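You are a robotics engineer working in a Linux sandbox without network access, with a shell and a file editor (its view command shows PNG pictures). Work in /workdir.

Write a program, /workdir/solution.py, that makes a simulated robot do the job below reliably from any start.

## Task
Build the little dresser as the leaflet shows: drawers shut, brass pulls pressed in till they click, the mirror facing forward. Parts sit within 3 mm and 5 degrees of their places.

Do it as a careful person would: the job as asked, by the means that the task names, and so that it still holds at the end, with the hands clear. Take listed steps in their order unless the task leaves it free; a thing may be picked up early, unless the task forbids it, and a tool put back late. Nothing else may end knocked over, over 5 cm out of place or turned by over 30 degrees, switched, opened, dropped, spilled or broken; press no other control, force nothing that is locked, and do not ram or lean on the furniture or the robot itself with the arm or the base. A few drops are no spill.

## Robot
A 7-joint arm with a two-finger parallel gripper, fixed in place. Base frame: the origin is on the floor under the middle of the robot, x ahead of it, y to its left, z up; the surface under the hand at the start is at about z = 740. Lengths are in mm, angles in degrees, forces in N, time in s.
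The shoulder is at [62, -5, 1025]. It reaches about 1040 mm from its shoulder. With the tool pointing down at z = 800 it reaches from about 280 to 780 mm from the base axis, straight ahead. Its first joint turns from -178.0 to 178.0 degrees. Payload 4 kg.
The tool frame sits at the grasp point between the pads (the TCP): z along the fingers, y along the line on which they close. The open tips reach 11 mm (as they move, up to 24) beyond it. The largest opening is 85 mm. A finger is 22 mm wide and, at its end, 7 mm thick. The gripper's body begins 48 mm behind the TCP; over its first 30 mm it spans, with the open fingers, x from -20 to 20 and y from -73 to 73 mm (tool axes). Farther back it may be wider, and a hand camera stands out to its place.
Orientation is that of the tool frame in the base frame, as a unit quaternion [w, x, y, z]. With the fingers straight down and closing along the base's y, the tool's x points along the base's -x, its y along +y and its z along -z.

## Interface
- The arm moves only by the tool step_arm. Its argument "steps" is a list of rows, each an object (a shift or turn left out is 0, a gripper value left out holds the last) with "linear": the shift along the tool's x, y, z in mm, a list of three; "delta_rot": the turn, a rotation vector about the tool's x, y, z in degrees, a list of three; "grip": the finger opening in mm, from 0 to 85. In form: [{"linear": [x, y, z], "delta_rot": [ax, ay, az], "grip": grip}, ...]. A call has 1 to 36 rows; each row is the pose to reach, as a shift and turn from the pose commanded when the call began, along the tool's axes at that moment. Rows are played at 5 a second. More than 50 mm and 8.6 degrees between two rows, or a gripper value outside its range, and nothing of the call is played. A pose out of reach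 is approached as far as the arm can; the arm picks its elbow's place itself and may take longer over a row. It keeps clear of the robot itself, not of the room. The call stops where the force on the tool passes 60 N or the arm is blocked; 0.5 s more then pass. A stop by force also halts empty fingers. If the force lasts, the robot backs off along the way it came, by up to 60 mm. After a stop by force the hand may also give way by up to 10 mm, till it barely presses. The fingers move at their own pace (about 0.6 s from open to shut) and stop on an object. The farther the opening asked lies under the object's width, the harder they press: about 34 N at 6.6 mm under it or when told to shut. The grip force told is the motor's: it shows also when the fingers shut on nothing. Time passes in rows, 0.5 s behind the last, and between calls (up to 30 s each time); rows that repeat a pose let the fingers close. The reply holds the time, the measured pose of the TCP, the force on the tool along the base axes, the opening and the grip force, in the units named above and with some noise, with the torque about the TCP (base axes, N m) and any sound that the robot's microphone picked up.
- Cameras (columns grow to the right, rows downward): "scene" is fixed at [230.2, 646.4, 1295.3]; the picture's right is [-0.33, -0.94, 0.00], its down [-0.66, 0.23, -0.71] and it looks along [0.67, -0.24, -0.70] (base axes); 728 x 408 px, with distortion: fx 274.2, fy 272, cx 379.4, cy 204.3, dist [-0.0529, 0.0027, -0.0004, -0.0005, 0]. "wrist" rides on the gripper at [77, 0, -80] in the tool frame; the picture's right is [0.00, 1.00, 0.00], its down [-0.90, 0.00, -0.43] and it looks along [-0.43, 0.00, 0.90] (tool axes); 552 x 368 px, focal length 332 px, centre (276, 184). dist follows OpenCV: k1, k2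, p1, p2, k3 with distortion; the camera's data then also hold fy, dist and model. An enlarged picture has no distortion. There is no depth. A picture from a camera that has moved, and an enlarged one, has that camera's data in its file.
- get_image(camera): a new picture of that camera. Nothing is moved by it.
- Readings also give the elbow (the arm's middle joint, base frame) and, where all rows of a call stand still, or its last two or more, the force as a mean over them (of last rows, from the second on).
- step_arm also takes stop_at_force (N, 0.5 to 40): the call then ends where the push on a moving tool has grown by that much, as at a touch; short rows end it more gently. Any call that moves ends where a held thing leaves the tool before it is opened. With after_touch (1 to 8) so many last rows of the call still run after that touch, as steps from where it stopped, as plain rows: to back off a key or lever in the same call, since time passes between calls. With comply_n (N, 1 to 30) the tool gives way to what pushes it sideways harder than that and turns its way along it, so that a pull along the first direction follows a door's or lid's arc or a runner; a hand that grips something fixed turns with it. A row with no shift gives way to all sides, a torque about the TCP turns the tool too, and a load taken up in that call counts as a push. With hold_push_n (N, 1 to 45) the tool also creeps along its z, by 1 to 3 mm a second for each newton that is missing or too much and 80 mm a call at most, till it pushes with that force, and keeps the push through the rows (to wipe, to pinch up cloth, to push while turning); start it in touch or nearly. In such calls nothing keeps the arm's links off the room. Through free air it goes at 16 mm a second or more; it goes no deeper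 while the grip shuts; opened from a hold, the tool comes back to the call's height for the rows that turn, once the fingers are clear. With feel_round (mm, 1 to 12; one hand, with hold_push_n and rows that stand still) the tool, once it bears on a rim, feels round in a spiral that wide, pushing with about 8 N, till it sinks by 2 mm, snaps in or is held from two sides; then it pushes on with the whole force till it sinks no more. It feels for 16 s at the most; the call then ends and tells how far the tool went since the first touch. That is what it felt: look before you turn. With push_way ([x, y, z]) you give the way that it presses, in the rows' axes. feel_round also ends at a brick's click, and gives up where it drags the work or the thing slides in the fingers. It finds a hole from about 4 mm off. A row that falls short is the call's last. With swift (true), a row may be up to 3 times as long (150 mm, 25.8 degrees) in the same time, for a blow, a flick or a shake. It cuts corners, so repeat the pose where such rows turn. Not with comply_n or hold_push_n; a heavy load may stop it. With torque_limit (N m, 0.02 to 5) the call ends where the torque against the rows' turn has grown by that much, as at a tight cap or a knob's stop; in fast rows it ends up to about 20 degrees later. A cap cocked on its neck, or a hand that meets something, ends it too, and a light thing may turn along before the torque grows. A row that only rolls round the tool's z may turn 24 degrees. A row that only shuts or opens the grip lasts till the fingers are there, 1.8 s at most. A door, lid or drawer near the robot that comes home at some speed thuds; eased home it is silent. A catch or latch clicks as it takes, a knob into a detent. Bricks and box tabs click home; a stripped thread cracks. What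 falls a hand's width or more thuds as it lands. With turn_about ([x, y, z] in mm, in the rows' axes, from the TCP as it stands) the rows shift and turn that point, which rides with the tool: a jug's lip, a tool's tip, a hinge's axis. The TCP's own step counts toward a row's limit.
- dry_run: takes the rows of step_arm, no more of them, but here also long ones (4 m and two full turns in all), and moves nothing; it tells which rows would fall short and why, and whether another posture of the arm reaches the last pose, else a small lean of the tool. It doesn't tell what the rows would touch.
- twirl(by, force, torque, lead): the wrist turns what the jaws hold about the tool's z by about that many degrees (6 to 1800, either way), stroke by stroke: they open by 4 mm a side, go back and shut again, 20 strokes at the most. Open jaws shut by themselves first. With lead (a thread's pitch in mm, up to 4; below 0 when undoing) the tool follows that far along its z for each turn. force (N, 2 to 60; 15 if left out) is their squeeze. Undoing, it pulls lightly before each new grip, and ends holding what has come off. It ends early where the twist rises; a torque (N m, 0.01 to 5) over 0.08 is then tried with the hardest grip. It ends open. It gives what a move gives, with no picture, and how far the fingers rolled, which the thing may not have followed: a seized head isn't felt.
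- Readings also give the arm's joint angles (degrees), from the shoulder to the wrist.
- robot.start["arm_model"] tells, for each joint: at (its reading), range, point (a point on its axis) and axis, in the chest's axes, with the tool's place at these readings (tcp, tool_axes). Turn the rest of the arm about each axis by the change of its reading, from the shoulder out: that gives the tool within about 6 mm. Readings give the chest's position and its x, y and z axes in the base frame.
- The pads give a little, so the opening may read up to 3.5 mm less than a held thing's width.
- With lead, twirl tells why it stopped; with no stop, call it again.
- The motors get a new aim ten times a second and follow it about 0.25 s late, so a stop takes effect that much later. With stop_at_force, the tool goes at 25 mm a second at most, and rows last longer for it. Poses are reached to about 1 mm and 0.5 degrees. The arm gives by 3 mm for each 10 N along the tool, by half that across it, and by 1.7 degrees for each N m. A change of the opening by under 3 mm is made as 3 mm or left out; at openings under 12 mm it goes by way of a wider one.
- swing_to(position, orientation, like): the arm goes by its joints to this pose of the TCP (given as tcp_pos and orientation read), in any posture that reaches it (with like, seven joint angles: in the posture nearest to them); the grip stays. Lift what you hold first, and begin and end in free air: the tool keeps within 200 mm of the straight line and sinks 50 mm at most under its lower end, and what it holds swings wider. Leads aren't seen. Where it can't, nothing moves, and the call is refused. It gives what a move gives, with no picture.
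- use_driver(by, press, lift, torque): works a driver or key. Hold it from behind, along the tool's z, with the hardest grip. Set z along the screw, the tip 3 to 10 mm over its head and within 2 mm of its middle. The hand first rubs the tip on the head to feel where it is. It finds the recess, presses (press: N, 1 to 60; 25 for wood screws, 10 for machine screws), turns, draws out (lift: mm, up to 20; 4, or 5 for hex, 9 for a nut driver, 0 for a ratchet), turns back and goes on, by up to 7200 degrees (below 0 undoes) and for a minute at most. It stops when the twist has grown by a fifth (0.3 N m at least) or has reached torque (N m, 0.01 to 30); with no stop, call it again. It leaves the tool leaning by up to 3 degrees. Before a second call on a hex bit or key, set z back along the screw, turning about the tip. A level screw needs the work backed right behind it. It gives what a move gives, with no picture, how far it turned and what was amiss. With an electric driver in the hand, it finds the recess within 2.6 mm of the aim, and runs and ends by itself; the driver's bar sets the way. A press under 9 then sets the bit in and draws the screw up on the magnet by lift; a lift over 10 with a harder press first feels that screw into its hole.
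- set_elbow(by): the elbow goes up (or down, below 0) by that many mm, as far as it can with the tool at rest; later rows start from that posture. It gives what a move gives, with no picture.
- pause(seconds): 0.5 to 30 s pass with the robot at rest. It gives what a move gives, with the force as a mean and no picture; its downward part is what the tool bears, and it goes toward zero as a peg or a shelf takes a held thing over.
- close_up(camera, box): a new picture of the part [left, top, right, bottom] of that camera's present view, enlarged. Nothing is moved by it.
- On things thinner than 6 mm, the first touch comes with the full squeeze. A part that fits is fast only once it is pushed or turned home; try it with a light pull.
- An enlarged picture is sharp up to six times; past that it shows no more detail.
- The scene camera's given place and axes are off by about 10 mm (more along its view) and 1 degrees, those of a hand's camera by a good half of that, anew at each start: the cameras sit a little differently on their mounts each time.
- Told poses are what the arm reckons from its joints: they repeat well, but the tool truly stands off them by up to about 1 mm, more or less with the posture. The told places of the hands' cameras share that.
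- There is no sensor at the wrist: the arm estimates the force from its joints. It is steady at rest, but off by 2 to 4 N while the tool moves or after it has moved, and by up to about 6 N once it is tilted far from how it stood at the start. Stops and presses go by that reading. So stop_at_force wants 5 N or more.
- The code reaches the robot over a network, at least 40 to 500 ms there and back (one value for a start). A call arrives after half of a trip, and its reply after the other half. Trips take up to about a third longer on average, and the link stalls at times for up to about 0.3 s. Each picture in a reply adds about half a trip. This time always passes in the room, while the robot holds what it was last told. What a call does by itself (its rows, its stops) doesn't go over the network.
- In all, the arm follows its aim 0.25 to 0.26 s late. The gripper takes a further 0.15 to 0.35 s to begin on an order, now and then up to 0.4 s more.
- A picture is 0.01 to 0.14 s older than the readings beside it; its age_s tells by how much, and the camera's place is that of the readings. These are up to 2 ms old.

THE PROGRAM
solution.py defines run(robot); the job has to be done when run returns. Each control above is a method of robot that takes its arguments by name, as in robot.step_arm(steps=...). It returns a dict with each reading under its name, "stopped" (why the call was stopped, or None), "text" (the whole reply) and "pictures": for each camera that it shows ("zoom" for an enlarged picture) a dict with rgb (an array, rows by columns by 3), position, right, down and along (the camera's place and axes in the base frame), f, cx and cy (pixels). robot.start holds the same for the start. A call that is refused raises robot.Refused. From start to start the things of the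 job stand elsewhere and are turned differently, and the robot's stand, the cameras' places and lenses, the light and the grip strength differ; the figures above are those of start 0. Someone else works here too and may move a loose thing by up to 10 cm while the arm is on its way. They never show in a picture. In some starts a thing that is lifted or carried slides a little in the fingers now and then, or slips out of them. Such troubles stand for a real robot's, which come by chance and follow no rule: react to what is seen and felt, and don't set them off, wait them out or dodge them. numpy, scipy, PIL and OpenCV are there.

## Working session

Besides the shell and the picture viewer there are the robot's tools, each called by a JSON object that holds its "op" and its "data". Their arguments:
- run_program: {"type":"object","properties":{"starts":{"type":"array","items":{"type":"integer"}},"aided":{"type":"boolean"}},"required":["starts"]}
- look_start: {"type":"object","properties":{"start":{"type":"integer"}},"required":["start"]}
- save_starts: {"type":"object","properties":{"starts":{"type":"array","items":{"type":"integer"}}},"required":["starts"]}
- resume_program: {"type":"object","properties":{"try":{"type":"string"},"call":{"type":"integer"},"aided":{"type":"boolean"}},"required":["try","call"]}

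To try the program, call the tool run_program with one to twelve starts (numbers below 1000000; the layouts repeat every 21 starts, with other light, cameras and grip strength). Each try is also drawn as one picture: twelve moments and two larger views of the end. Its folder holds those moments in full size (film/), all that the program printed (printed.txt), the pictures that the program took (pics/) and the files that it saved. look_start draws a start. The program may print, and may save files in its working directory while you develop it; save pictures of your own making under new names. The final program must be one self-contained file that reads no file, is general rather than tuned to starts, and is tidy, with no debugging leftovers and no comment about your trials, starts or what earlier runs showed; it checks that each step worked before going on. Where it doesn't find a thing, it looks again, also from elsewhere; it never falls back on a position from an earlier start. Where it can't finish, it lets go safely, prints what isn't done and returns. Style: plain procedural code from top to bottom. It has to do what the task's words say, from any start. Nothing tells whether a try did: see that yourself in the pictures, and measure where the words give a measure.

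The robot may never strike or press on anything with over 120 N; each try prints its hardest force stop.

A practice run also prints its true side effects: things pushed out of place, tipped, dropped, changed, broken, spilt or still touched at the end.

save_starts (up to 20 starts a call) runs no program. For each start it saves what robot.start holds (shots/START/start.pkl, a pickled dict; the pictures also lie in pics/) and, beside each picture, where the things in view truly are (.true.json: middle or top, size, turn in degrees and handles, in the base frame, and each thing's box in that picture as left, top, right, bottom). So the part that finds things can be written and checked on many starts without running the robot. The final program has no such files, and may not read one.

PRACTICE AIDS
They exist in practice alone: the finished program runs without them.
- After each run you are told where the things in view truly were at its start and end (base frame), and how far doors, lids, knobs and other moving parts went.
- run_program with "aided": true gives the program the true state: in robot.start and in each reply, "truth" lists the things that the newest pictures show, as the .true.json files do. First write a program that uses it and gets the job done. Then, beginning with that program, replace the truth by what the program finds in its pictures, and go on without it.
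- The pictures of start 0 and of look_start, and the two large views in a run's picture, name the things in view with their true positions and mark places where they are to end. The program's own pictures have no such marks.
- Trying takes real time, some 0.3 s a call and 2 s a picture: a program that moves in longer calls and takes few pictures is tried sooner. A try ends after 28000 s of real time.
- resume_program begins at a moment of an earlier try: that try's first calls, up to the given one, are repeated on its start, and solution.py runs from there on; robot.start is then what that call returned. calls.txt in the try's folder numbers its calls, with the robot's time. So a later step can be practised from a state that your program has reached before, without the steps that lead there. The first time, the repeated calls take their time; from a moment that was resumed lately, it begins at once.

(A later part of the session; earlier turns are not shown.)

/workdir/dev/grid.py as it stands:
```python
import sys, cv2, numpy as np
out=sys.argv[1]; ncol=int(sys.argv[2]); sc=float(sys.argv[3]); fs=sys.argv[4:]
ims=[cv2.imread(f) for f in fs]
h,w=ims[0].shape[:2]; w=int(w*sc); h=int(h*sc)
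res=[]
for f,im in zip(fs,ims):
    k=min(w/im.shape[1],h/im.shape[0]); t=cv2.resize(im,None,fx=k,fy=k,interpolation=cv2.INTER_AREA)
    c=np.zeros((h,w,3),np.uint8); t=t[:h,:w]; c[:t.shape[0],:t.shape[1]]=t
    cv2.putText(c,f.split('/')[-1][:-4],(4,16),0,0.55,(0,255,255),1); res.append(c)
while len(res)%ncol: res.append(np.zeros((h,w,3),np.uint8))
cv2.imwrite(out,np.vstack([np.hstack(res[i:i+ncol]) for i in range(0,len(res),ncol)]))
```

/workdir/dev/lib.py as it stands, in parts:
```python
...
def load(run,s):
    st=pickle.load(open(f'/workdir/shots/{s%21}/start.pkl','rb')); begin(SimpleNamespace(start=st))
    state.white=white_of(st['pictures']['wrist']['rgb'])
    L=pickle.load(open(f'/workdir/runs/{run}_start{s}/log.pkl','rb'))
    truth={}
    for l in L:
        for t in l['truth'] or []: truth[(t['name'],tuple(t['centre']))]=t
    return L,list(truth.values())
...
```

```bash
cd /workdir && cat src/c_arm.py
```

```text
# ---------------------------------------------------------------- the arm and its ways

UPPER_ARM, FOREARM, HAND = 420.8, 314.4, 309.5
LOWEST = np.array([-175, -126, -175, 12, -175, -117, -175])
HIGHEST = np.array([175, 126, 175, 145, 175, 117, 175])
MAST = np.array([-110, 175])
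SWIVELS = np.arange(-80.0, 81, 10)
MOUNT = shift(77, 0, -80) @ turn(y=-25.5) @ turn(z=90)

state = SimpleNamespace()


def begin(robot):
    """Sets up what the program knows at the start."""
    state.robot = robot
    state.reply = robot.start
    state.aim = measured()
    state.opening = 85
    state.shoulder = np.array(robot.start["chest position"]) + (60, 0, 0)
    state.table = 740.0
    state.camera_error = np.eye(4)
    state.unseen = 220
    state.poses = {}
    state.riders = {stand: dict(parts) for stand, parts in STOCK.items()}
    state.held = None
    state.grasp = None
    state.random = np.random.default_rng(0)


def measured():
    w, x, y, z = state.reply["orientation"]
    return pose(state.reply["tcp_pos"], Rotation.from_quat((x, y, z, w)).as_rotvec(degrees=True))


def tips(opening):
    """How far the finger tips stand out beyond the TCP."""
    return np.sqrt(57.15 ** 2 - (opening / 2 - 5.5) ** 2) - 32.7


def hand_boxes(opening):
    pad, tip = opening / 2, tips(opening)
    boxes = (block(-20, 20, -73, 73, -78, tip - 62, GREY) + block(-30, 30, -66, 66, -100, -78, GREY)
             + block(-38, 38, -38, 38, -160, -100, GREY) + block(-46, 46, -46, 46, -355, -160, GREY)
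             + block(0, 80, -46, 46, -190, -150, GREY))
    for side in (-1, 1):
        boxes += (block(-11, 11, side * pad, side * (pad + 8), tip - 20, tip, GREY)
                  + block(-13.5, 13.5, side * pad, side * (pad + 20), tip - 38, tip - 20, GREY)
                  + block(-19.5, 19.5, side * pad, side * min(pad + 42, 74), tip - 62, tip - 38, GREY))
    return np.array(boxes + block(38, 100, -22, 22, -115, -68, GREY))


def about(axis, angles):
    return Rotation.from_euler(axis, np.reshape(angles, (-1, 1))).as_matrix()


def links(joints):
    """The axes of the upper arm and of the forearm for rows of joint angles."""
    q = np.radians(np.atleast_2d(joints)).T
    upper = about("z", q[0]) @ about("y", q[1])
    return upper, upper @ about("z", -q[2]) @ about("y", q[3])


def tool_at(joints):
    """The tool's poses for rows of joint angles."""
    q = np.radians(np.atleast_2d(joints)).T
    upper, fore = links(joints)
    hand = fore @ about("z", -q[4]) @ about("y", q[5]) @ about("z", np.pi - q[6])
    tools = np.tile(np.eye(4), (len(hand), 1, 1))
    tools[:, :3, :3] = hand
    tools[:, :3, 3] = state.shoulder + (UPPER_ARM * upper + FOREARM * fore + HAND * hand)[:, :, 2]
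    return tools


def off_mast(joints):
    """How far the arm's middle line stays from the mast on the robot's stand."""
    upper, fore = links(joints)
    elbow = UPPER_ARM * upper[:, None, :2, 2]
    shares = np.linspace(0, 1, 9)[:, None]
    line = np.concatenate([shares * elbow, elbow + shares * FOREARM * fore[:, None, :2, 2]], 1)
    return np.linalg.norm(line - MAST, axis=2).min(1)


def joints_for(tool):
    """The joint angles for a pose, a row for each swivel, and their margins to the limits."""
    wrist = tool[:3, 3] - HAND * tool[:3, 2] - state.shoulder
    bend = (wrist @ wrist - UPPER_ARM ** 2 - FOREARM ** 2) / (2 * UPPER_ARM * FOREARM)
    q3 = np.radians(SWIVELS)
    q4 = np.full(len(q3), np.arccos(np.clip(bend, -1, 1)))
    x, y = FOREARM * np.sin(q4) * np.cos(q3), -FOREARM * np.sin(q4) * np.sin(q3)
    z = UPPER_ARM + FOREARM * np.cos(q4)
    out = np.sqrt(np.maximum(x ** 2 + z ** 2 - wrist[2] ** 2, 0))
    q2 = np.arctan2(out, wrist[2]) - np.arctan2(x, z)
    q1 = np.arctan2(wrist[1], wrist[0]) - np.arctan2(y, out)
    shoulder = np.degrees([q1, q2, q3, q4]).T
    rest = links(shoulder)[1].transpose(0, 2, 1) @ tool[:3, :3]
    q5 = -np.arctan2(rest[:, 1, 2], rest[:, 0, 2])
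    q6 = np.arccos(np.clip(rest[:, 2, 2], -1, 1))
    q7 = np.arctan2(rest[:, 2, 1], rest[:, 2, 0])
    joints = np.c_[shoulder, np.degrees([q5, q6, q7]).T]
    margin = np.minimum.reduce([np.minimum(joints - LOWEST, HIGHEST - joints).min(1), joints[:, 5],
                                (out - 100) / 4, (off_mast(joints) - 115) / 2])
    return joints, margin - 30 * max(bend - 1, 0)


def posture(*tools):
    """The joint angles for the first pose, in the swivel that suits all the poses, and its ease."""
    joints, margins = zip(*(joints_for(tool) for tool in tools))
    ease = np.minimum(np.min(margins, 0), 25) - 0.08 * np.abs(SWIVELS)
    ease[np.ptp(joints, axis=0).max(1) > 120] = -99
    best = ease.argmax()
    return joints[0][best], ease[best]


def solids(frames, boxes):
    """The middles, axes and half sizes of the boxes at each of the frames."""
    frames = np.reshape(frames, (-1, 4, 4))
    low, high = boxes[:, 0:6:2], boxes[:, 1:6:2]
    middles = (low + high) / 2 @ frames[:, :3, :3].transpose(0, 2, 1) + frames[:, None, :3, 3]
    return (middles.reshape(-1, 3), np.repeat(frames[:, :3, :3], len(boxes), 0),
            np.tile((high - low) / 2, (len(frames), 1)))


def obstacles(without=()):
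    """The table, the robot's foot and all known things but the held one."""
    fixed = block(*(state.shoulder[[0, 0, 1, 1]] + (-60, 60, -60, 60)), 0, 1090, GREY)
    if "table" not in without:
        fixed += block(-2000, 2000, -2000, 2000, 0, state.table + state.unseen, GREY)
    found = [solids(np.eye(4), np.array(fixed))]
    found += [solids(frame, BOXES[kind_of(name)]) for name, frame in state.poses.items()
              if name != state.held and name not in without]
    return [np.concatenate(column) for column in zip(*found)]


def clearance(frames, boxes, others):
    """For each frame, how far the boxes stay from the other solids; told up to 40 mm."""
    middle, axes, half = solids(frames, boxes)
    gaps = np.full(len(middle), 40.0)
    local = np.einsum("ijk,jkl->ijl", middle[:, None] - others[0], others[1])
    rough = np.linalg.norm(np.maximum(np.abs(local) - others[2], 0), axis=2)
    i, j = np.nonzero(rough - np.linalg.norm(half, axis=1)[:, None] < 40)
    own = axes[i].transpose(0, 2, 1) @ others[1][j]
    plain = np.broadcast_to(np.eye(3), own.shape)
    across = np.cross(own[:, :, None], plain[:, None]).reshape(-1, 9, 3)
    across /= np.maximum(np.linalg.norm(across, axis=2, keepdims=True), 1e-3)
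    ways = np.concatenate([own, plain, across], 1)
    room = (np.abs(ways @ local[i, j, :, None]) - np.abs(ways) @ others[2][j, :, None]
            - np.abs(ways @ own.transpose(0, 2, 1)) @ half[i, :, None])
    np.minimum.at(gaps, i, room.max((1, 2)))
    return gaps.reshape(-1, len(boxes)).min(1)


def room_along(tools, others):
    """The clearance of the hand and of what it holds at each of these poses."""
    gaps = clearance(tools, hand_boxes(state.opening), others)
    if state.held:
        gaps = np.minimum(gaps, clearance(tools @ state.grasp, BOXES[kind_of(state.held)], others))
    return gaps


def heed(reply, aim):
    """Takes in the reply to a move; tells whether the move ran to its end."""
    state.reply = reply
    state.aim = measured() if reply["stopped"] else aim
    return not reply["stopped"]


def slide(goal, pace=20.0, opening=None, **options):
    """Moves the tool straight to a pose, `pace` mm a row; tells whether nothing stopped it."""
    if opening is not None:
        state.opening = opening
    while True:
        by = offset(state.aim, goal)
        count = int(max(np.linalg.norm(by[:3]) / pace, np.linalg.norm(by[3:]) / 4) + 1)
        shares = np.minimum(np.arange(1, min(count, 33) + 3), min(count, 33)) / count
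        rows = [{"linear": list(share * by[:3]), "delta_rot": list(share * by[3:])}
                for share in shares]
        if opening is not None:
            rows[0]["grip"] = opening
        if not heed(state.robot.step_arm(steps=rows, **options), moved(state.aim, shares[-1] * by)):
            return False
        if count <= 33:
            return True


def waypoint(tool, height, reach):
    """The pose raised to a height and drawn in to a reach."""
    result = tool.copy()
    out = tool[:2, 3] - state.shoulder[:2]
    result[:2, 3] -= out * max(1 - reach / np.linalg.norm(out), 0)
    result[2, 3] = max(tool[2, 3], height)
    return result


def route(start, end):
    """Postures that lead from one to the other, as clear of all things as can be."""
    others = obstacles()
    ends = tool_at([start, end])
    gaps = room_along(ends, others)
    routes = [[start, end]]
    for height, reach in product((930, 1000, 1070, 1140, 1210), (800, 600, 500, 420)):
        raised = []
        for joints, tool in zip((start, end), ends):
            options, margins = joints_for(waypoint(tool, height, reach))
            cost = np.abs(options - joints).max(1) - 3 * np.minimum(margins, 10)
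            raised.append([options[cost.argmin()]] if margins[cost.argmin()] > 3 else [])
        routes += [[start, *raised[0], *raised[1], end]] if all(raised) else []
        routes += [[start, *one, end] for one in raised if one]
    routes += [[start, np.r_[(start[0] + end[0]) / 2, 20, 0, 80, 0, 70, (start[6] + end[6]) / 2], end]]
    routes.sort(key=lambda way: np.linalg.norm(np.diff(way, axis=0), axis=1).sum())
    best, best_share = None, 0.1
    for way in routes:
        path = np.concatenate([np.linspace(a, b, int(np.abs(b - a).max() / 2.5) + 3)
                               for a, b in zip(way, way[1:])])
        if off_mast(path).min() < min(110, off_mast(start)[0] - 5):
            continue
        tools = tool_at(path)
        gone = np.linalg.norm(tools[:, None, :3, 3] - ends[:, :3, 3], axis=2)
        need = np.clip((0.7 * gaps + 0.15 * gone).min(1), 3, 35)
        share = (room_along(tools, others) / need).min()
        if share > best_share:
            best, best_share = way, share
        if share >= 1:
            break
    if best is None:
        raise Trouble("no clear way for the arm")
    return best


def swing(tool, joints):
    """Moves to a nearby pose by the joints, or else straight."""
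    x, y, z, w = Rotation.from_matrix(tool[:3, :3]).as_quat()
    try:
        reply = state.robot.swing_to(position=list(tool[:3, 3]), orientation=[w, x, y, z],
                                     like=list(joints))
        arrived = heed(reply, tool)
    except state.robot.Refused:
        arrived = slide(tool)
    if not arrived:
        raise Trouble(f"the arm was stopped on its way: {state.reply['stopped']}")


def travel(goal, *later):
    """Takes the tool through free air to a pose, in a posture that also reaches the later ones."""
    end, ease = posture(goal, *later)
    if ease < 0:
        raise Trouble("a pose is out of reach")
    way = route(np.array(state.reply["joint angles"]), end)
    stops = []
    for a, b in zip(way, way[1:]):
        count = int(np.ceil(np.abs((b - a) / (40, 30, 40, 40, 40, 40, 90)).max() - 0.05))
        stops += list(np.linspace(a, b, count + 1)[1:])
    for joints in stops[:-1]:
        swing(tool_at(joints)[0], joints)
    swing(goal, end)
```

```bash
cd /workdir && cat src/d_sight.py
```

```text
# ---------------------------------------------------------------- seeing

# Each colour as a line of points (log red/green, log green/blue), with the table's grey at zero.
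HUES = {GREY: [(-0.01, 0), (0.03, 0.04)], GREEN: [(-0.11, 0.06), (-0.45, 0.25)],
        RED: [(0.36, 0.1), (0.58, 0.3), (0.68, 0.6), (0.85, 1.4)],
        PALE: [(0.17, 0.26), (0.27, 0.42), (0.36, 0.4), (0.42, 0.6)],
        PURPLE: [(0.4, -0.15), (1.2, -0.3)], BRASS: [(0.17, 0.6), (0.3, 1.0), (0.45, 1.7)]}


def colour_table():
    """How likely each colour is, over a grid of hues in steps of 0.02 from -1."""
    grid = np.stack(np.meshgrid(*2 * [np.arange(150) * 0.02 - 1], indexing="ij"), 2)
    distance = []
    for line in HUES.values():
        points = np.concatenate([np.linspace(a, b, 20) for a, b in zip(line, line[1:])])
        distance.append(np.linalg.norm((grid[:, :, None] - points) * (1, 0.7), axis=3).min(2))
    likely = np.exp((np.min(distance, 0) - distance) / 0.025)
    likely /= likely.sum(0)
    return np.stack([*likely, np.full((150, 150), 0.5)], 2).astype(np.float32)


def box_edges(boxes):
    """Points along the outer edges and colour borders, their ways, and the ways out of the body."""
    def colour_at(points):
        inside = ((points[:, None] > boxes[:, 0:6:2]) & (points[:, None] < boxes[:, 1:6:2])).all(2)
        return np.where(inside.any(1), boxes[inside.argmax(1), 6], -1)

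    found = []
    for box, axis, i, j in product(boxes, range(3), (0, 1), (0, 1)):
        u, v = (axis + 1) % 3, (axis + 2) % 3
        low, high = box[2 * axis] + 1, box[2 * axis + 1] - 1
        count = int((high - low) / 1.5)
        points = np.zeros((max(count, 0), 3))
        points[:, axis] = low + (np.arange(count) + 0.5) / max(count, 1) * (high - low)
        points[:, u], points[:, v] = box[2 * u + i], box[2 * v + j]
        corners = np.array([0.3 * (a * np.eye(3)[u] + b * np.eye(3)[v])
                            for a, b in product((-1, 1), repeat=2)])
        around = np.array([colour_at(points + corner) for corner in corners])
        filled = (around >= 0).sum(0)
        keep = (filled == 1) | ((filled < 4) & (around > box[6]).any(0))
        found.append(np.c_[points, np.tile(np.eye(3)[axis], (len(points), 1)),
                           (around < 0).T @ corners][keep])
    return np.split(np.concatenate(found), 3, axis=1)


COLOUR_TABLE = colour_table()
EDGES = {kind: box_edges(boxes) for kind, boxes in BOXES.items()}


def hues(rgb):
    logs = np.log(cv2.GaussianBlur(rgb.astype(np.float32), (0, 0), 0.7) + 6)
    return logs[..., :2] - logs[..., 1:]


def white_of(rgb):
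    """The hue of the grey things in a picture."""
    all_hues = hues(rgb)[rgb.min(2) > 50]
    white = np.array([0, 0.05])
    for width in (0.12, 0.08, 0.05):
        white = np.median(all_hues[np.abs(all_hues - white).max(1) < width], 0)
    return white


def project(view, points):
    """The pixels of points that are given in the camera's frame."""
    return view.centre + view.focus * points[..., :2] / np.maximum(points[..., 2:], 1)


def view_of(shot):
    """A picture with its camera, its colours and its gradients; the fingers are blanked out."""
    told = pose(shot["position"])
    told[:3, :3] = Rotation.from_matrix(np.c_[shot["right"], shot["down"], shot["along"]]).as_matrix()
    view = SimpleNamespace(told=told, tool=told @ inverse(MOUNT), focus=shot["f"], rgb=shot["rgb"],
                           centre=np.array([shot["cx"], shot["cy"]]) - 0.5)
    covered = np.zeros(view.rgb.shape[:2], np.uint8)
    for box in hand_boxes(state.reply["gripper_width"]):
        if box[4] > -60:
            corners = apply(inverse(MOUNT @ state.camera_error), list(product(*box[:6].reshape(3, 2))))
            cv2.fillConvexPoly(covered, cv2.convexHull(project(view, corners).astype(np.int32)), 1)
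    view.free = cv2.dilate(covered, np.ones((7, 7), np.uint8)) == 0
    view.free[[0, 1, -2, -1]] = view.free[:, [0, 1, -2, -1]] = False
    cells = np.clip((hues(view.rgb) - state.white + 1.01) / 0.02, 0, 149).astype(int)
    view.colours = COLOUR_TABLE[cells[..., 0], cells[..., 1]]
    view.colours[~view.free] = 0.4
    smooth = cv2.GaussianBlur(view.rgb.astype(np.float32), (0, 0), 0.6)
    level = cv2.GaussianBlur(smooth.mean(2), (0, 0), 6)[..., None] + 25
    view.slopes = [cv2.Scharr(smooth, -1, *order) / 32 / level * view.free[..., None]
                   for order in ((1, 0), (0, 1))]
    return view


def look(box=None):
    """A view from the hand camera, or an enlarged part of it."""
    if box is None:
        view = view_of(state.robot.get_image(camera="wrist")["pictures"]["wrist"])
    else:
        view = view_of(state.robot.close_up(camera="wrist", box=box)["pictures"]["zoom"])
    state.aim = view.tool
    if state.held:
        state.poses[state.held] = view.tool @ state.grasp
    return view


def camera_of(view):
    return view.told @ state.camera_error


def pixels_of(view, points):
    return project(view, apply(inverse(camera_of(view)), points))


def pixel_index(view, pixels):
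    """Row and column of the nearest pixels; those outside fall on the blanked border."""
    spots = np.clip(np.rint(pixels), 0, np.array(view.free.shape[::-1]) - 1).astype(int)
    return spots[..., 1], spots[..., 0]


def cast(eye, points, things):
    """Where rays from the eye through the points first hit (1 is at the point), and what colour."""
    rays = points - eye
    first = np.where(rays[:, 2] < 0, (state.table - 2 - eye[2]) / np.minimum(rays[:, 2], -1e-6), 1e6)
    colour = np.full(len(rays), GREY)
    for name, frame in things.items():
        boxes = BOXES[kind_of(name)]
        start, ways = apply(inverse(frame), eye), rays @ frame[:3, :3] + 1e-9
        low, high = ((boxes[:, i:6:2] - start) / ways[:, None] for i in (0, 1))
        enter, leave = np.minimum(low, high).max(2), np.maximum(low, high).min(2)
        enter[(enter >= leave) | (enter < 0)] = np.inf
        nearer = enter.min(1) < first
        first[nearer], colour[nearer] = enter.min(1)[nearer], boxes[enter.argmin(1), 6][nearer]
    return first, colour


def things_near(point, distance=260):
    return {name: frame for name, frame in state.poses.items()
            if np.linalg.norm(frame[:2, 3] - point[:2]) < distance or name == state.held}


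def edge_lines(name, things, view, reach):
    """Short search lines across those edges of one of the things that should show in a view.

    Along each line, `evidence` tells how well an edge between the expected colours shows.
    """
    points, ways, outward = EDGES[kind_of(name)]
    camera, frame = camera_of(view), things[name]
    seen = apply(inverse(camera) @ frame, points)
    pixels = project(view, seen)
    along = project(view, apply(inverse(camera) @ frame, points + ways)) - pixels
    length = np.linalg.norm(along, axis=1) + 1e-9
    spaced = np.diff(np.floor(np.cumsum(np.minimum(length * 1.5 / 5, 1))), prepend=0) > 0
    keep = np.nonzero(spaced & view.free[pixel_index(view, pixels)] & (seen[:, 2] > 30))[0]
    keep = keep[cast(camera[:3, 3], apply(frame, (points + outward)[keep]), things)[0] > 0.999]
    if len(keep) < 4:
        return None
    seen, pixels, along = seen[keep], pixels[keep], along[keep] / length[keep, None]
    normal = along[:, ::-1] * (-1, 1)

    probes = pixels + np.array([-3.5, -1.2, 1.2, 3.5])[:, None, None] * normal
    rays = np.c_[(probes.reshape(-1, 2) - view.centre) / view.focus, np.ones(4 * len(keep))]
    beyond_a, a, b, beyond_b = cast(camera[:3, 3], apply(camera, rays), things)[1].reshape(4, -1)
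    stride = 0.5 if reach <= 8 else 1.0
    steps = np.arange(-int(reach), int(reach) + 0.1, stride)
    spots = (pixels[:, None] + steps[:, None] * normal[:, None]).astype(np.float32)
    gx, gy = (sum(cv2.remap(slope, (spots + by * along[:, None]).astype(np.float32), None,
                            cv2.INTER_LINEAR) for by in (-1.5, 0, 1.5)) / 3 for slope in view.slopes)
    across = np.linalg.norm(gx * normal[:, None, :1] + gy * normal[:, None, 1:], axis=2)
    strength = across ** 3 / ((gx ** 2 + gy ** 2).sum(2) + 1e-6)
    before, after = (pixel_index(view, spots + by * normal[:, None]) for by in (-2, 2))
    a0, a1, b0, b1 = (view.colours[(*at, colour[:, None])] for colour in (a, b) for at in (before, after))
    border = np.maximum(a0 * (1 - a1) * (a != GREY)[:, None], b1 * (1 - b0) * (b != GREY)[:, None])
    agreement = np.where((a == b)[:, None], 0.5 * np.maximum(a0, a1), border)
    evidence = strength / (strength + 0.05) * (0.15 + 0.85 * agreement)
    keep = (a != b) | ((a == beyond_a) & (b == beyond_b))
    return SimpleNamespace(view=view, steps=steps, **{key: value[keep] for key, value in dict(
        seen=seen, pixels=pixels, normal=normal,
        strength=strength, evidence=evidence, border=a != b).items()})


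def sensitivity(lines, pivot):
    """How many pixels each edge point moves along its line per mm and per degree at the pivot."""
    x, y, z = lines.seen.T
    nx, ny = lines.normal.T
    to_pivot = inverse(pivot) @ camera_of(lines.view)
    way = (np.c_[nx, ny, -(nx * x + ny * y) / z] * (lines.view.focus / z)[:, None]) @ to_pivot[:3, :3].T
    return np.c_[way, np.radians(np.cross(apply(to_pivot, lines.seen), way))]


def nearest_edges(lines, width):
    """For each line the offset of the likeliest edge, and how much it counts."""
    left, middle, right = lines.strength[:, :-2], lines.strength[:, 1:-1], lines.strength[:, 2:]
    worth = lines.evidence[:, 1:-1] * ((middle >= left) & (middle > right))
    best = np.arange(len(worth)), (worth / (1 + (lines.steps[1:-1] / width) ** 2)).argmax(1)
    fine = 0.5 * (left - right)[best] / np.minimum((left - 2 * middle + right)[best], -1e-9)
    return lines.steps[1:-1][best[1]] + np.clip(fine, -1, 1) * np.diff(lines.steps)[0], worth[best]


def with_riders(name, frame):
    """A thing's pose, with those of the parts that are in it or on it."""
    return {name: frame, **{part: frame @ place for part, place in state.riders.get(name, {}).items()}}


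def note(name, frame):
    """Notes where a thing is; what rides on it goes along."""
    state.poses.update(with_riders(name, frame))
    for stand, riders in state.riders.items():
        if name in riders:
            riders[name] = inverse(state.poses[stand]) @ frame


def middle_of(name, frame):
    return apply(frame, EDGES[kind_of(name)][0].mean(0))


def fit(name, frame, views, spread, pivot=None):
    """Fits a thing's edges to the views, from a guess that may be off by `spread` at the pivot.

    Gives the pose, the share of the expected edges that were found there, and the matches.
    """
    pivot = frame if pivot is None else pivot
    spread = np.array(spread, float)
    error = np.zeros(6)

    def lines_now(scale):
        group = with_riders(name, moved(pivot, error) @ inverse(pivot) @ frame)
        things = {**things_near(frame[:3, 3]), **group}
        doubt = 2.5 * scale * (spread[:3].max() + 1.5 * spread[3:].max())
        found = [edge_lines(part, things, view, np.clip(doubt * view.focus / np.linalg.norm(
            middle_of(part, place) - view.told[:3, 3]), 5, 60))
            for part, place in group.items() for view in views]
        return [(lines, sensitivity(lines, moved(pivot, error))) for lines in found
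                if lines and len(lines.seen)]

    for scale in (1, 0.6, 0.3, 0.12):
        trials = state.random.normal(size=(1200, 6)) * spread * scale
        trials[:300] *= 0.3
        score = -0.5 * (((error + trials) / spread) ** 2).sum(1)
        for lines, slope in lines_now(scale):
            moves = slope @ trials.T
            width = np.maximum(0.3 * moves.std(1), 0.8)[:, None, None]
            fade = 1 + ((lines.steps[:, None] - lines.steps) / width) ** 2
            cells = np.rint((moves - lines.steps[0]) / np.diff(lines.steps)[0]).astype(int)
            score += 2 * np.take_along_axis((lines.evidence[:, None] / fade).max(2),
                                            np.clip(cells, 0, len(lines.steps) - 1), 1).sum(0)
        error += trials[np.argsort(-score)[:4]].mean(0)

    for width in (2.5, 1.5, 1.2):
        matches = [(lines, slope, *nearest_edges(lines, width)) for lines, slope in lines_now(0)]
        if not matches:
            return frame, 0, []
        slope, gap, worth = (np.concatenate(column) for column in list(zip(*matches))[1:])
        noise = np.concatenate([np.hypot(0.5, 0.25 * m[0].view.focus / m[0].seen[:, 2]) for m in matches])
        step = np.zeros(6)
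        for _ in range(5):
            weight = worth / noise ** 2 / (1 + ((gap - slope @ step) / (width * noise)) ** 2) ** 2
            step = np.linalg.solve(slope.T * weight @ slope + np.diag(spread ** -2),
                                   slope.T @ (weight * gap) - error / spread ** 2)
        error += step
    border = np.concatenate([m[0].border for m in matches])
    hit = (np.abs(gap - slope @ step) < 2.2 * noise) & (worth > np.where(border, 0.15, 0.08))
    counts = np.where(border, 1, 0.3)
    return moved(pivot, error) @ inverse(pivot) @ frame, counts @ hit / (counts.sum() + 2), matches


def colour_match(name, frame, view, moves=np.zeros((1, 3)), rays=300):
    """How well a view shows the colours of a thing at this pose, for each of some small shifts."""
    things = with_riders(name, frame)
    targets = []
    for part, place in things.items():
        boxes = BOXES[kind_of(part)]
        picks = boxes[state.random.integers(len(boxes), size=rays // len(things))]
        targets.append(apply(place, state.random.uniform(picks[:, 0:6:2] - 8, picks[:, 1:6:2] + 8)))
    targets = np.concatenate(targets)
    colour = cast(camera_of(view)[:3, 3], targets, things)[1]
    middle = middle_of(name, frame)
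    pixels = pixels_of(view, targets) + (pixels_of(view, middle + moves) - pixels_of(view, middle))[:, None]
    weight = (colour != GLASS) / np.maximum(np.bincount(colour)[colour], rays / 12)
    return view.colours[(*pixel_index(view, pixels), colour)] @ weight / max(weight.sum(), 2)


def best_view(point, views):
    """The view that shows the surroundings of a point most freely."""
    ring = point + 70 * np.array(list(product((-1, -0.4, 0.4, 1), (-1, -0.4, 0.4, 1), (0,))))
    return max(views, key=lambda view: view.free[pixel_index(view, pixels_of(view, ring))].mean()
               - np.linalg.norm(view.told[:3, 3] - point) / 3000)


def search(name, views, around, radius):
    """A few poses on the table, best first, at which the views show the colours of a thing."""
    rest = RESTING.get(kind_of(name), np.eye(4))
    middle = middle_of(name, rest)
    group = with_riders(name, rest)
    own = np.setdiff1d(np.concatenate([BOXES[kind_of(part)][:, 6] for part in group]), (GREY, GLASS))
    others = obstacles(without=[*group, "table", "leaflet"])
    square = np.array(list(product(np.linspace(-1, 1, 9), np.linspace(-1, 1, 9), (0,))))
    found = []
    for x, y in product(np.arange(-radius, radius + 1, 50), repeat=2):
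        spot = np.array([around[0] + x, around[1] + y, state.table + middle[2]])
        if (not 180 < np.linalg.norm((spot - state.shoulder)[:2]) < 950
                or clearance(shift(*spot), np.array([[-1, 1, -1, 1, -99, 1]]), others) < 0):
            continue
        view = best_view(spot, views)
        at = pixel_index(view, pixels_of(view, spot + max(35, middle[2]) * square))
        if (view.colours[at][:, own.astype(int)].sum(1) * view.free[at]).mean() > 0.08:
            for yaw in range(0, 360, 10):
                frame = shift(*spot) @ turn(z=yaw) @ shift(*-middle) @ rest
                scores = colour_match(name, frame, view, 24 * square)
                found.append((scores.max(), shift(*24 * square[scores.argmax()]) @ frame))
    distinct = []
    for score, frame in sorted(found, key=lambda entry: -entry[0]):
        if score < 0.55 or len(distinct) == 4:
            break
        if (all(d > 40 or a > 35 for d, a in (apart(frame, other) for other in distinct))
                and clearance(frame, BOXES[kind_of(name)], others) > -12):
            distinct.append(frame)
    return distinct


def face_right_way(name, view):
    """Turns the noted top or pull holder half round if its holes or pins show on the other side."""
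    def fitness(frame):
        if name == "top":
            holes = pixels_of(view, apply(frame, list(product((-72, -68, 68, 72), (35, 39), (20,)))))
            return -view.rgb[pixel_index(view, holes)][view.free[pixel_index(view, holes)], 0].mean()
        heads = apply(frame, list(product((-46, -34, -6, 6, 34, 46), (-10, -7), (16,))))
        return view.colours[pixel_index(view, pixels_of(view, heads))][:, BRASS].mean()

    if name in ("top", "pull holder"):
        note(name, max(state.poses[name], state.poses[name] @ turn(z=180), key=fitness))


def find(name, views, around, radius):
    """Looks for a thing on the table and notes its pose; tells whether it was found."""
    best_merit, best = 0.9 if name == "leaflet" else 1.25, None
    for frame in search(name, views, around, radius):
        view = best_view(middle_of(name, frame), views)
        for spread in ((6, 6, 2, 0.4, 0.4, 4), (2, 2, 2, 0.4, 0.4, 1.5)):
            frame, share, _ = fit(name, frame, [view], spread)
        merit = share + colour_match(name, frame, view, rays=2000)[0]
        if merit > best_merit:
            best_merit, best = merit, (frame, view)
    if best:
        note(name, best[0])
        face_right_way(name, best[1])
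    return best is not None


def solve_camera(sightings, plinth):
    """The camera's error on its mount and the plinth's pose that suit the fits of all views."""
    def misses(x):
        found = []
        for frame, (lines, _, gap, worth) in sightings:
            to_camera = inverse(moved(lines.view.told, x[:6])) @ moved(plinth, x[6:])
            seen = apply(to_camera @ inverse(frame) @ camera_of(lines.view), lines.seen)
            miss = ((project(lines.view, seen) - lines.pixels) * lines.normal).sum(1) - gap
            found.append(miss * np.sqrt(worth))
        return found

    spread = np.array([2, 2, 2, 0.2, 0.2, 0.2, 20, 20, 0.5, 0.03, 0.03, 5])
    x = least_squares(lambda x: np.concatenate([*misses(x), x / spread]), np.zeros(12),
                      loss="soft_l1", f_scale=0.7).x
    return moved(np.eye(4), x[:6]), moved(plinth, x[6:]), max(np.median(np.abs(m)) for m in misses(x))


def upright(frame):
    return shift(*frame[:3, 3]) @ turn(z=bearing(frame[:3, 0]))


def resting(name, frame):
    """The nearest pose in which the thing rests on the table."""
    return (shift(z=state.table - frame[2, 3]) @ upright(frame)
            @ RESTING.get(kind_of(name), np.eye(4)))
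```

```bash
cd /workdir && cat dev/x_survey.py dev/lib.py dev/t_see.py
```

```text
import pickle, time, traceback
LOG = []
def take(tag, box=None):
    r = state.robot.get_image(camera="wrist") if box is None else state.robot.close_up(camera="wrist", box=box)
    p = r["pictures"]["wrist" if box is None else "zoom"]
    LOG.append(dict(p, tag=tag, truth=r.get("truth"), tcp=r.get("tcp_pos"), ori=r.get("orientation"), aim=state.aim, joints=r.get("joint angles")))
    return r
def viewpoint(point, heading, slant, distance):
    tool = downward(heading, slant + 25.5)
    camera = tool @ MOUNT
    tool[:3, 3] = np.asarray(point) - distance * camera[:3, 2] - camera[:3, 3]
    return tool
def go(T, tag):
    try:
        travel(T); state.reply = state.robot.pause(seconds=0.7); take(tag); return True
    except Trouble as e:
        print(tag, e, np.round(T[:3, 3]), state.reply["joint angles"])
def run(robot):
    begin(robot)
    state.table = 960
    az = np.linspace(-45, 85, 5)
    t0 = time.time()
    for a, r, sl, d in [(a, 420, -5, 520) for a in az] + [(a, 720, 25, 540) for a in az[::-1]]:
        go(viewpoint((60 + r * np.cos(np.radians(a)), r * np.sin(np.radians(a)), 740), a, sl, d), "survey")
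    state.table = 905
    P = [t for l in LOG for t in l["truth"] if t["name"] == "dresser plinth"][0]
    c = np.array(P["centre"]) + (0, 0, 11); a = bearing(c - state.shoulder)
    for h, sl, d, dx, dy in ((-130, -15, 330, 0, 0), (-90, 5, 300, 60, 30), (-45, -25, 350, -60, -40), (0, -25, 400, 0, 70), (0, 15, 310, 50, -60), (45, 0, 290, -50, 40), (90, -25, 350, 0, -50), (130, 0, 320, 0, 0)):
        go(viewpoint(c + turn(z=a)[:3, :3] @ (dx, dy, 0), a + h, sl, d), "plinth")
    go(shift(330, 260, 1050) @ downward(15, -15), "mast")
    if EXTRA:
        c = np.array(robot.start["pictures"]["scene"]["position"])
        go(shift(480, 100, 1250) @ downward(bearing(c - (480, 100, 0)) + 15, 110), "scenecam")
        go(shift(*c) @ downward(bearing(c - state.shoulder), 70), "into")
        print(state.reply["text"][:300])
    print(time.time() - t0, state.reply["time"])
    pickle.dump(LOG, open("log.pkl", "wb"))
EXTRA = True
import pickle,time,sys,glob
for f in ('a_head','b_parts','c_arm','d_sight'): exec(open(f'/workdir/src/{f}.py').read())
np.set_printoptions(precision=2,suppress=True,linewidth=190)
PAL=np.array([(128,128,128),(0,200,0),(0,60,255),(120,200,240),(200,0,200),(0,255,255),(255,200,0)],np.float32)
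def load(run,s):
    st=pickle.load(open(f'/workdir/shots/{s%21}/start.pkl','rb')); begin(SimpleNamespace(start=st))
    state.white=white_of(st['pictures']['wrist']['rgb'])
    L=pickle.load(open(f'/workdir/runs/{run}_start{s}/log.pkl','rb'))
    truth={}
    for l in L:
        for t in l['truth'] or []: truth[(t['name'],tuple(t['centre']))]=t
    return L,list(truth.values())
def overlay(view,items,sc=2):
    im=cv2.resize((255*(view.rgb[:,:,::-1]/255.)**.75).astype(np.uint8),None,fx=sc,fy=sc,interpolation=cv2.INTER_CUBIC)
    for name,frame in items:
        l=edge_lines(name,dict(items),view,5)
        if not l or not len(l.seen): continue
        gap,w=nearest_edges(l,1.5)
        for p,g,ww,b in zip(l.pixels,gap,w,l.border):
            ok=abs(g)<1.3 and ww>(.15 if b else .05)
            cv2.circle(im,tuple(np.rint(((p+.5)*sc-.5)*8).astype(int)),8,((0,255,0) if b else (255,255,0)) if ok else ((0,0,255) if b else (255,0,255)),-1,cv2.LINE_AA,3)
    return im
def tile(ims,n,out='/workdir/dev/g1.png'):
    ims=list(ims)
    while len(ims)%n: ims.append(ims[0]*0)
    cv2.imwrite(out,np.vstack([np.hstack(ims[i:i+n]) for i in range(0,len(ims),n)]))
exec(open('/workdir/dev/lib.py').read())
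ims=[]
for s in (5,13,16):
    L,truth=load('011',s); print(s,state.white)
    V=[view_of(l) for l in L if l['tag']=='survey']
    t=time.time()
    for name in ('plinth','drawer 1','drawer 2','drawer 3','top','rack','post holder','pull holder','leaflet'):
        if not find(name,V,(60,0),900): print('MISSING',name)
    print(time.time()-t)
    M=[]
    for l in L:
        if l['tag']=='plinth':
            v=view_of(l); F,sh,m=fit('plinth',state.poses['plinth'],[v],(8,8,5,.8,.8,1.5)); F,sh,m=fit('plinth',F,[v],(2,2,2,.5,.5,.5)); M+=[(F,m[0])]
    E,F,res=solve_camera(M,resting('plinth',state.poses['plinth']))
    print('cal',offset(np.eye(4),E),F[:3,3],bearing(F[:3,0]),F[:2,2]*57.3,np.array(res))
    state.camera_error=E
    for name in ('plinth','drawer 1','drawer 2','drawer 3','top','rack','post holder','pull holder','leaflet'):
        if name in state.poses:
            v=best_view(middle_of(name,state.poses[name]),V)
            F,sh,m=fit(name,resting(name,state.poses[name]),[v],(6,6,.5,.1,.1,1.5)); note(name,F)
            B=BOXES[kind_of(name)]; c=apply(F,(B[:,0:6:2].min(0)+B[:,1:6:2].max(0))/2)
            t=min(truth,key=lambda t:np.linalg.norm(c-t['centre'])); print('  ',name,t['name'],c-t['centre'],round((bearing(F[:3,0])-t['yaw']+180)%360-180,1),round(sh,2),colour_match(name,F,v,rays=2000))
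```

View /workdir/start0/pics/000_scene.png

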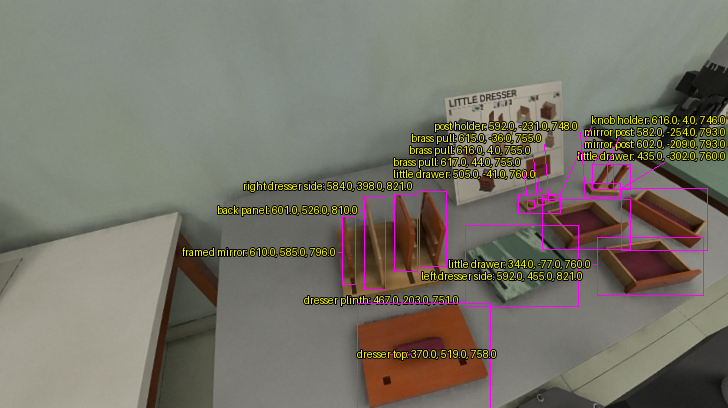

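```bash
cd /workdir && ls shots/0 shots/0/pics runs/006_start0 runs/008_start0 runs/009_start0 runs/011_start5 runs/011_start5/* | head -150; python3 -c "
import json,glob
for f in sorted(glob.glob('shots/0/pics/*scene*.true.json')): 
    d=json.load(open(f))
    for t in (d if isinstance(d,list) else d.get('things',d)): print(t)
"
```

```text
runs/011_start5/calls.txt
runs/011_start5/film.png
runs/011_start5/log.pkl
runs/011_start5/printed.txt
runs/011_start5/solution.py

runs/006_start0:
calls.txt
drawer.pkl
drawer.png
drawer_b.pkl
drawer_b.png
film
film.png
pics
plinth.pkl
plinth.png
plinth_b.pkl
plinth_b.png
posts.pkl
posts.png
posts_b.pkl
posts_b.png
printed.txt
pulls.pkl
pulls.png
pulls_b.pkl
pulls_b.png
rack.pkl
rack.png
rack_b.pkl
rack_b.png
rack_c.pkl
rack_c.png
solution.py
top.pkl
top.png
top_b.pkl
top_b.png

runs/008_start0:
calls.txt
drawer0.pkl
drawer0.png
drawer1.pkl
drawer1.png
drawer2.pkl
drawer2.png
film
film.png
mirror4.pkl
mirror4.png
pics
plinth0.pkl
plinth0.png
plinth1.pkl
plinth1.png
plinth2.pkl
plinth2.png
plinth3.pkl
plinth3.png
plinth4.pkl
plinth4.png
plinth5.pkl
plinth5.png
plinth6.pkl
plinth6.png
posts0.pkl
posts0.png
posts1.pkl
posts1.png
posts2.pkl
posts2.png
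printed.txt
pulls0.pkl
pulls0.png
pulls1.pkl
pulls1.png
side0.pkl
side0.png
side1.pkl
side1.png
side2.pkl
side2.png
side4.pkl
side4.png
side5.pkl
side5.png
solution.py
top0.pkl
top0.png
top1.pkl
top1.png
top2.pkl
top2.png

runs/009_start0:
calls.txt
film
film.png
fing0.pkl
fing10.pkl
fing20.pkl
fing40.pkl
fing85.pkl
hand_x.pkl
hand_y.pkl
pics
printed.txt
solution.py

runs/011_start5:
calls.txt
film
film.png
log.pkl
pics
printed.txt
solution.py

runs/011_start5/film:
00_0s.png
01_13s.png
02_18s.png
03_32s.png
04_46s.png
05_52s.png
06_67s.png
07_75s.png
08_88s.png
09_102s.png
10_109s.png
11_116s.png

runs/011_start5/pics:
000_scene.json
000_scene.png
000_wrist.json
000_wrist.png
009_wrist.json
009_wrist.png
013_wrist.json
013_wrist.png
016_wrist.json
016_wrist.png
021_wrist.json
021_wrist.png
026_wrist.json
026_wrist.png
031_wrist.json
{'name': 'dresser plinth', 'centre': [467.0, 203.0, 751.0], 'size': [216.0, 140.0, 22.0], 'yaw': 93.0, 'tilt': 0, 'foot_top_z': [740.0, 762.0], 'box': [465, 225, 578, 306]}
{'name': 'left dresser side', 'centre': [592.0, 455.0, 821.0], 'size': [17.0, 120.0, 149.0], 'yaw': -99.0, 'tilt': 0, 'foot_top_z': [746.0, 895.0], 'box': [394, 194, 417, 271]}
{'name': 'right dresser side', 'centre': [584.0, 398.0, 821.0], 'size': [17.0, 120.0, 149.0], 'yaw': -99.0, 'tilt': 0, 'foot_top_z': [746.0, 895.0], 'box': [419, 191, 446, 266]}
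{'name': 'back panel', 'centre': [601.0, 526.0, 810.0], 'size': [179.0, 6.0, 127.0], 'yaw': -9.0, 'tilt': 4, 'foot_top_z': [746.0, 874.0], 'box': [364, 196, 385, 289]}
{'name': 'little drawer', 'centre': [344.0, -77.0, 760.0], 'size': [188.0, 40.0, 112.0], 'yaw': -102.0, 'tilt': 90, 'foot_top_z': [740.0, 780.0], 'box': [597, 237, 703, 295]}
{'name': 'little drawer', 'centre': [505.0, -41.0, 760.0], 'size': [188.0, 40.0, 112.0], 'yaw': -95.0, 'tilt': 90, 'foot_top_z': [740.0, 780.0], 'box': [542, 199, 630, 249]}
{'name': 'little drawer', 'centre': [435.0, -302.0, 760.0], 'size': [188.0, 40.0, 112.0], 'yaw': -168.0, 'tilt': 90, 'foot_top_z': [740.0, 780.0], 'box': [621, 188, 707, 250]}
{'name': 'dresser top', 'centre': [370.0, 519.0, 758.0], 'size': [212.0, 138.0, 36.0], 'yaw': 82.0, 'tilt': 0, 'foot_top_z': [740.0, 776.0], 'box': [357, 303, 490, 409]}
{'name': 'mirror post', 'centre': [602.0, -209.0, 793.0], 'size': [12.0, 15.0, 98.0], 'yaw': -114.0, 'tilt': 0, 'foot_top_z': [744.0, 842.0], 'box': [592, 164, 613, 189]}
{'name': 'mirror post', 'centre': [582.0, -254.0, 793.0], 'size': [12.0, 15.0, 98.0], 'yaw': -114.0, 'tilt': 0, 'foot_top_z': [744.0, 842.0], 'box': [607, 164, 630, 189]}
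{'name': 'framed mirror', 'centre': [610.0, 585.0, 796.0], 'size': [158.0, 8.0, 100.0], 'yaw': -9.0, 'tilt': 0, 'foot_top_z': [746.0, 846.0], 'box': [342, 216, 355, 284]}
{'name': 'brass pull', 'centre': [617.0, 44.0, 755.0], 'size': [16.0, 16.0, 22.0], 'yaw': -91.0, 'tilt': 90, 'foot_top_z': [747.0, 763.0], 'box': [527, 200, 534, 208]}
{'name': 'brass pull', 'centre': [616.0, 4.0, 755.0], 'size': [16.0, 16.0, 22.0], 'yaw': -91.0, 'tilt': 90, 'foot_top_z': [747.0, 763.0], 'box': [537, 198, 545, 204]}
{'name': 'brass pull', 'centre': [615.0, -36.0, 755.0], 'size': [16.0, 16.0, 22.0], 'yaw': -91.0, 'tilt': 90, 'foot_top_z': [747.0, 763.0], 'box': [548, 195, 555, 201]}
{'name': 'post holder', 'centre': [592.0, -231.0, 748.0], 'size': [90.0, 40.0, 16.0], 'yaw': -114.0, 'tilt': 0, 'foot_top_z': [740.0, 756.0], 'box': [584, 183, 620, 196]}
{'name': 'knob holder', 'centre': [616.0, 4.0, 746.0], 'size': [120.0, 36.0, 12.0], 'yaw': -91.0, 'tilt': 0, 'foot_top_z': [740.0, 752.0], 'box': [518, 194, 560, 213]}
```

```bash
cd /workdir && python3 dev/grid.py dev/g1.png 3 1.0 runs/008_start0/{drawer0,drawer1,pulls0,pulls1,posts0,side0,top0,plinth0,mirror4}.png; ls runs/00[345]_start0
```

```text
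runs/003_start0:
calls.txt
film
film.png
pics
printed.txt
solution.py

runs/004_start0:
calls.txt
film
film.png
leaflet.png
pics
printed.txt
solution.py

runs/005_start0:
calls.txt
film
film.png
leaflet2.pkl
leaflet2.png
pics
printed.txt
solution.py
```

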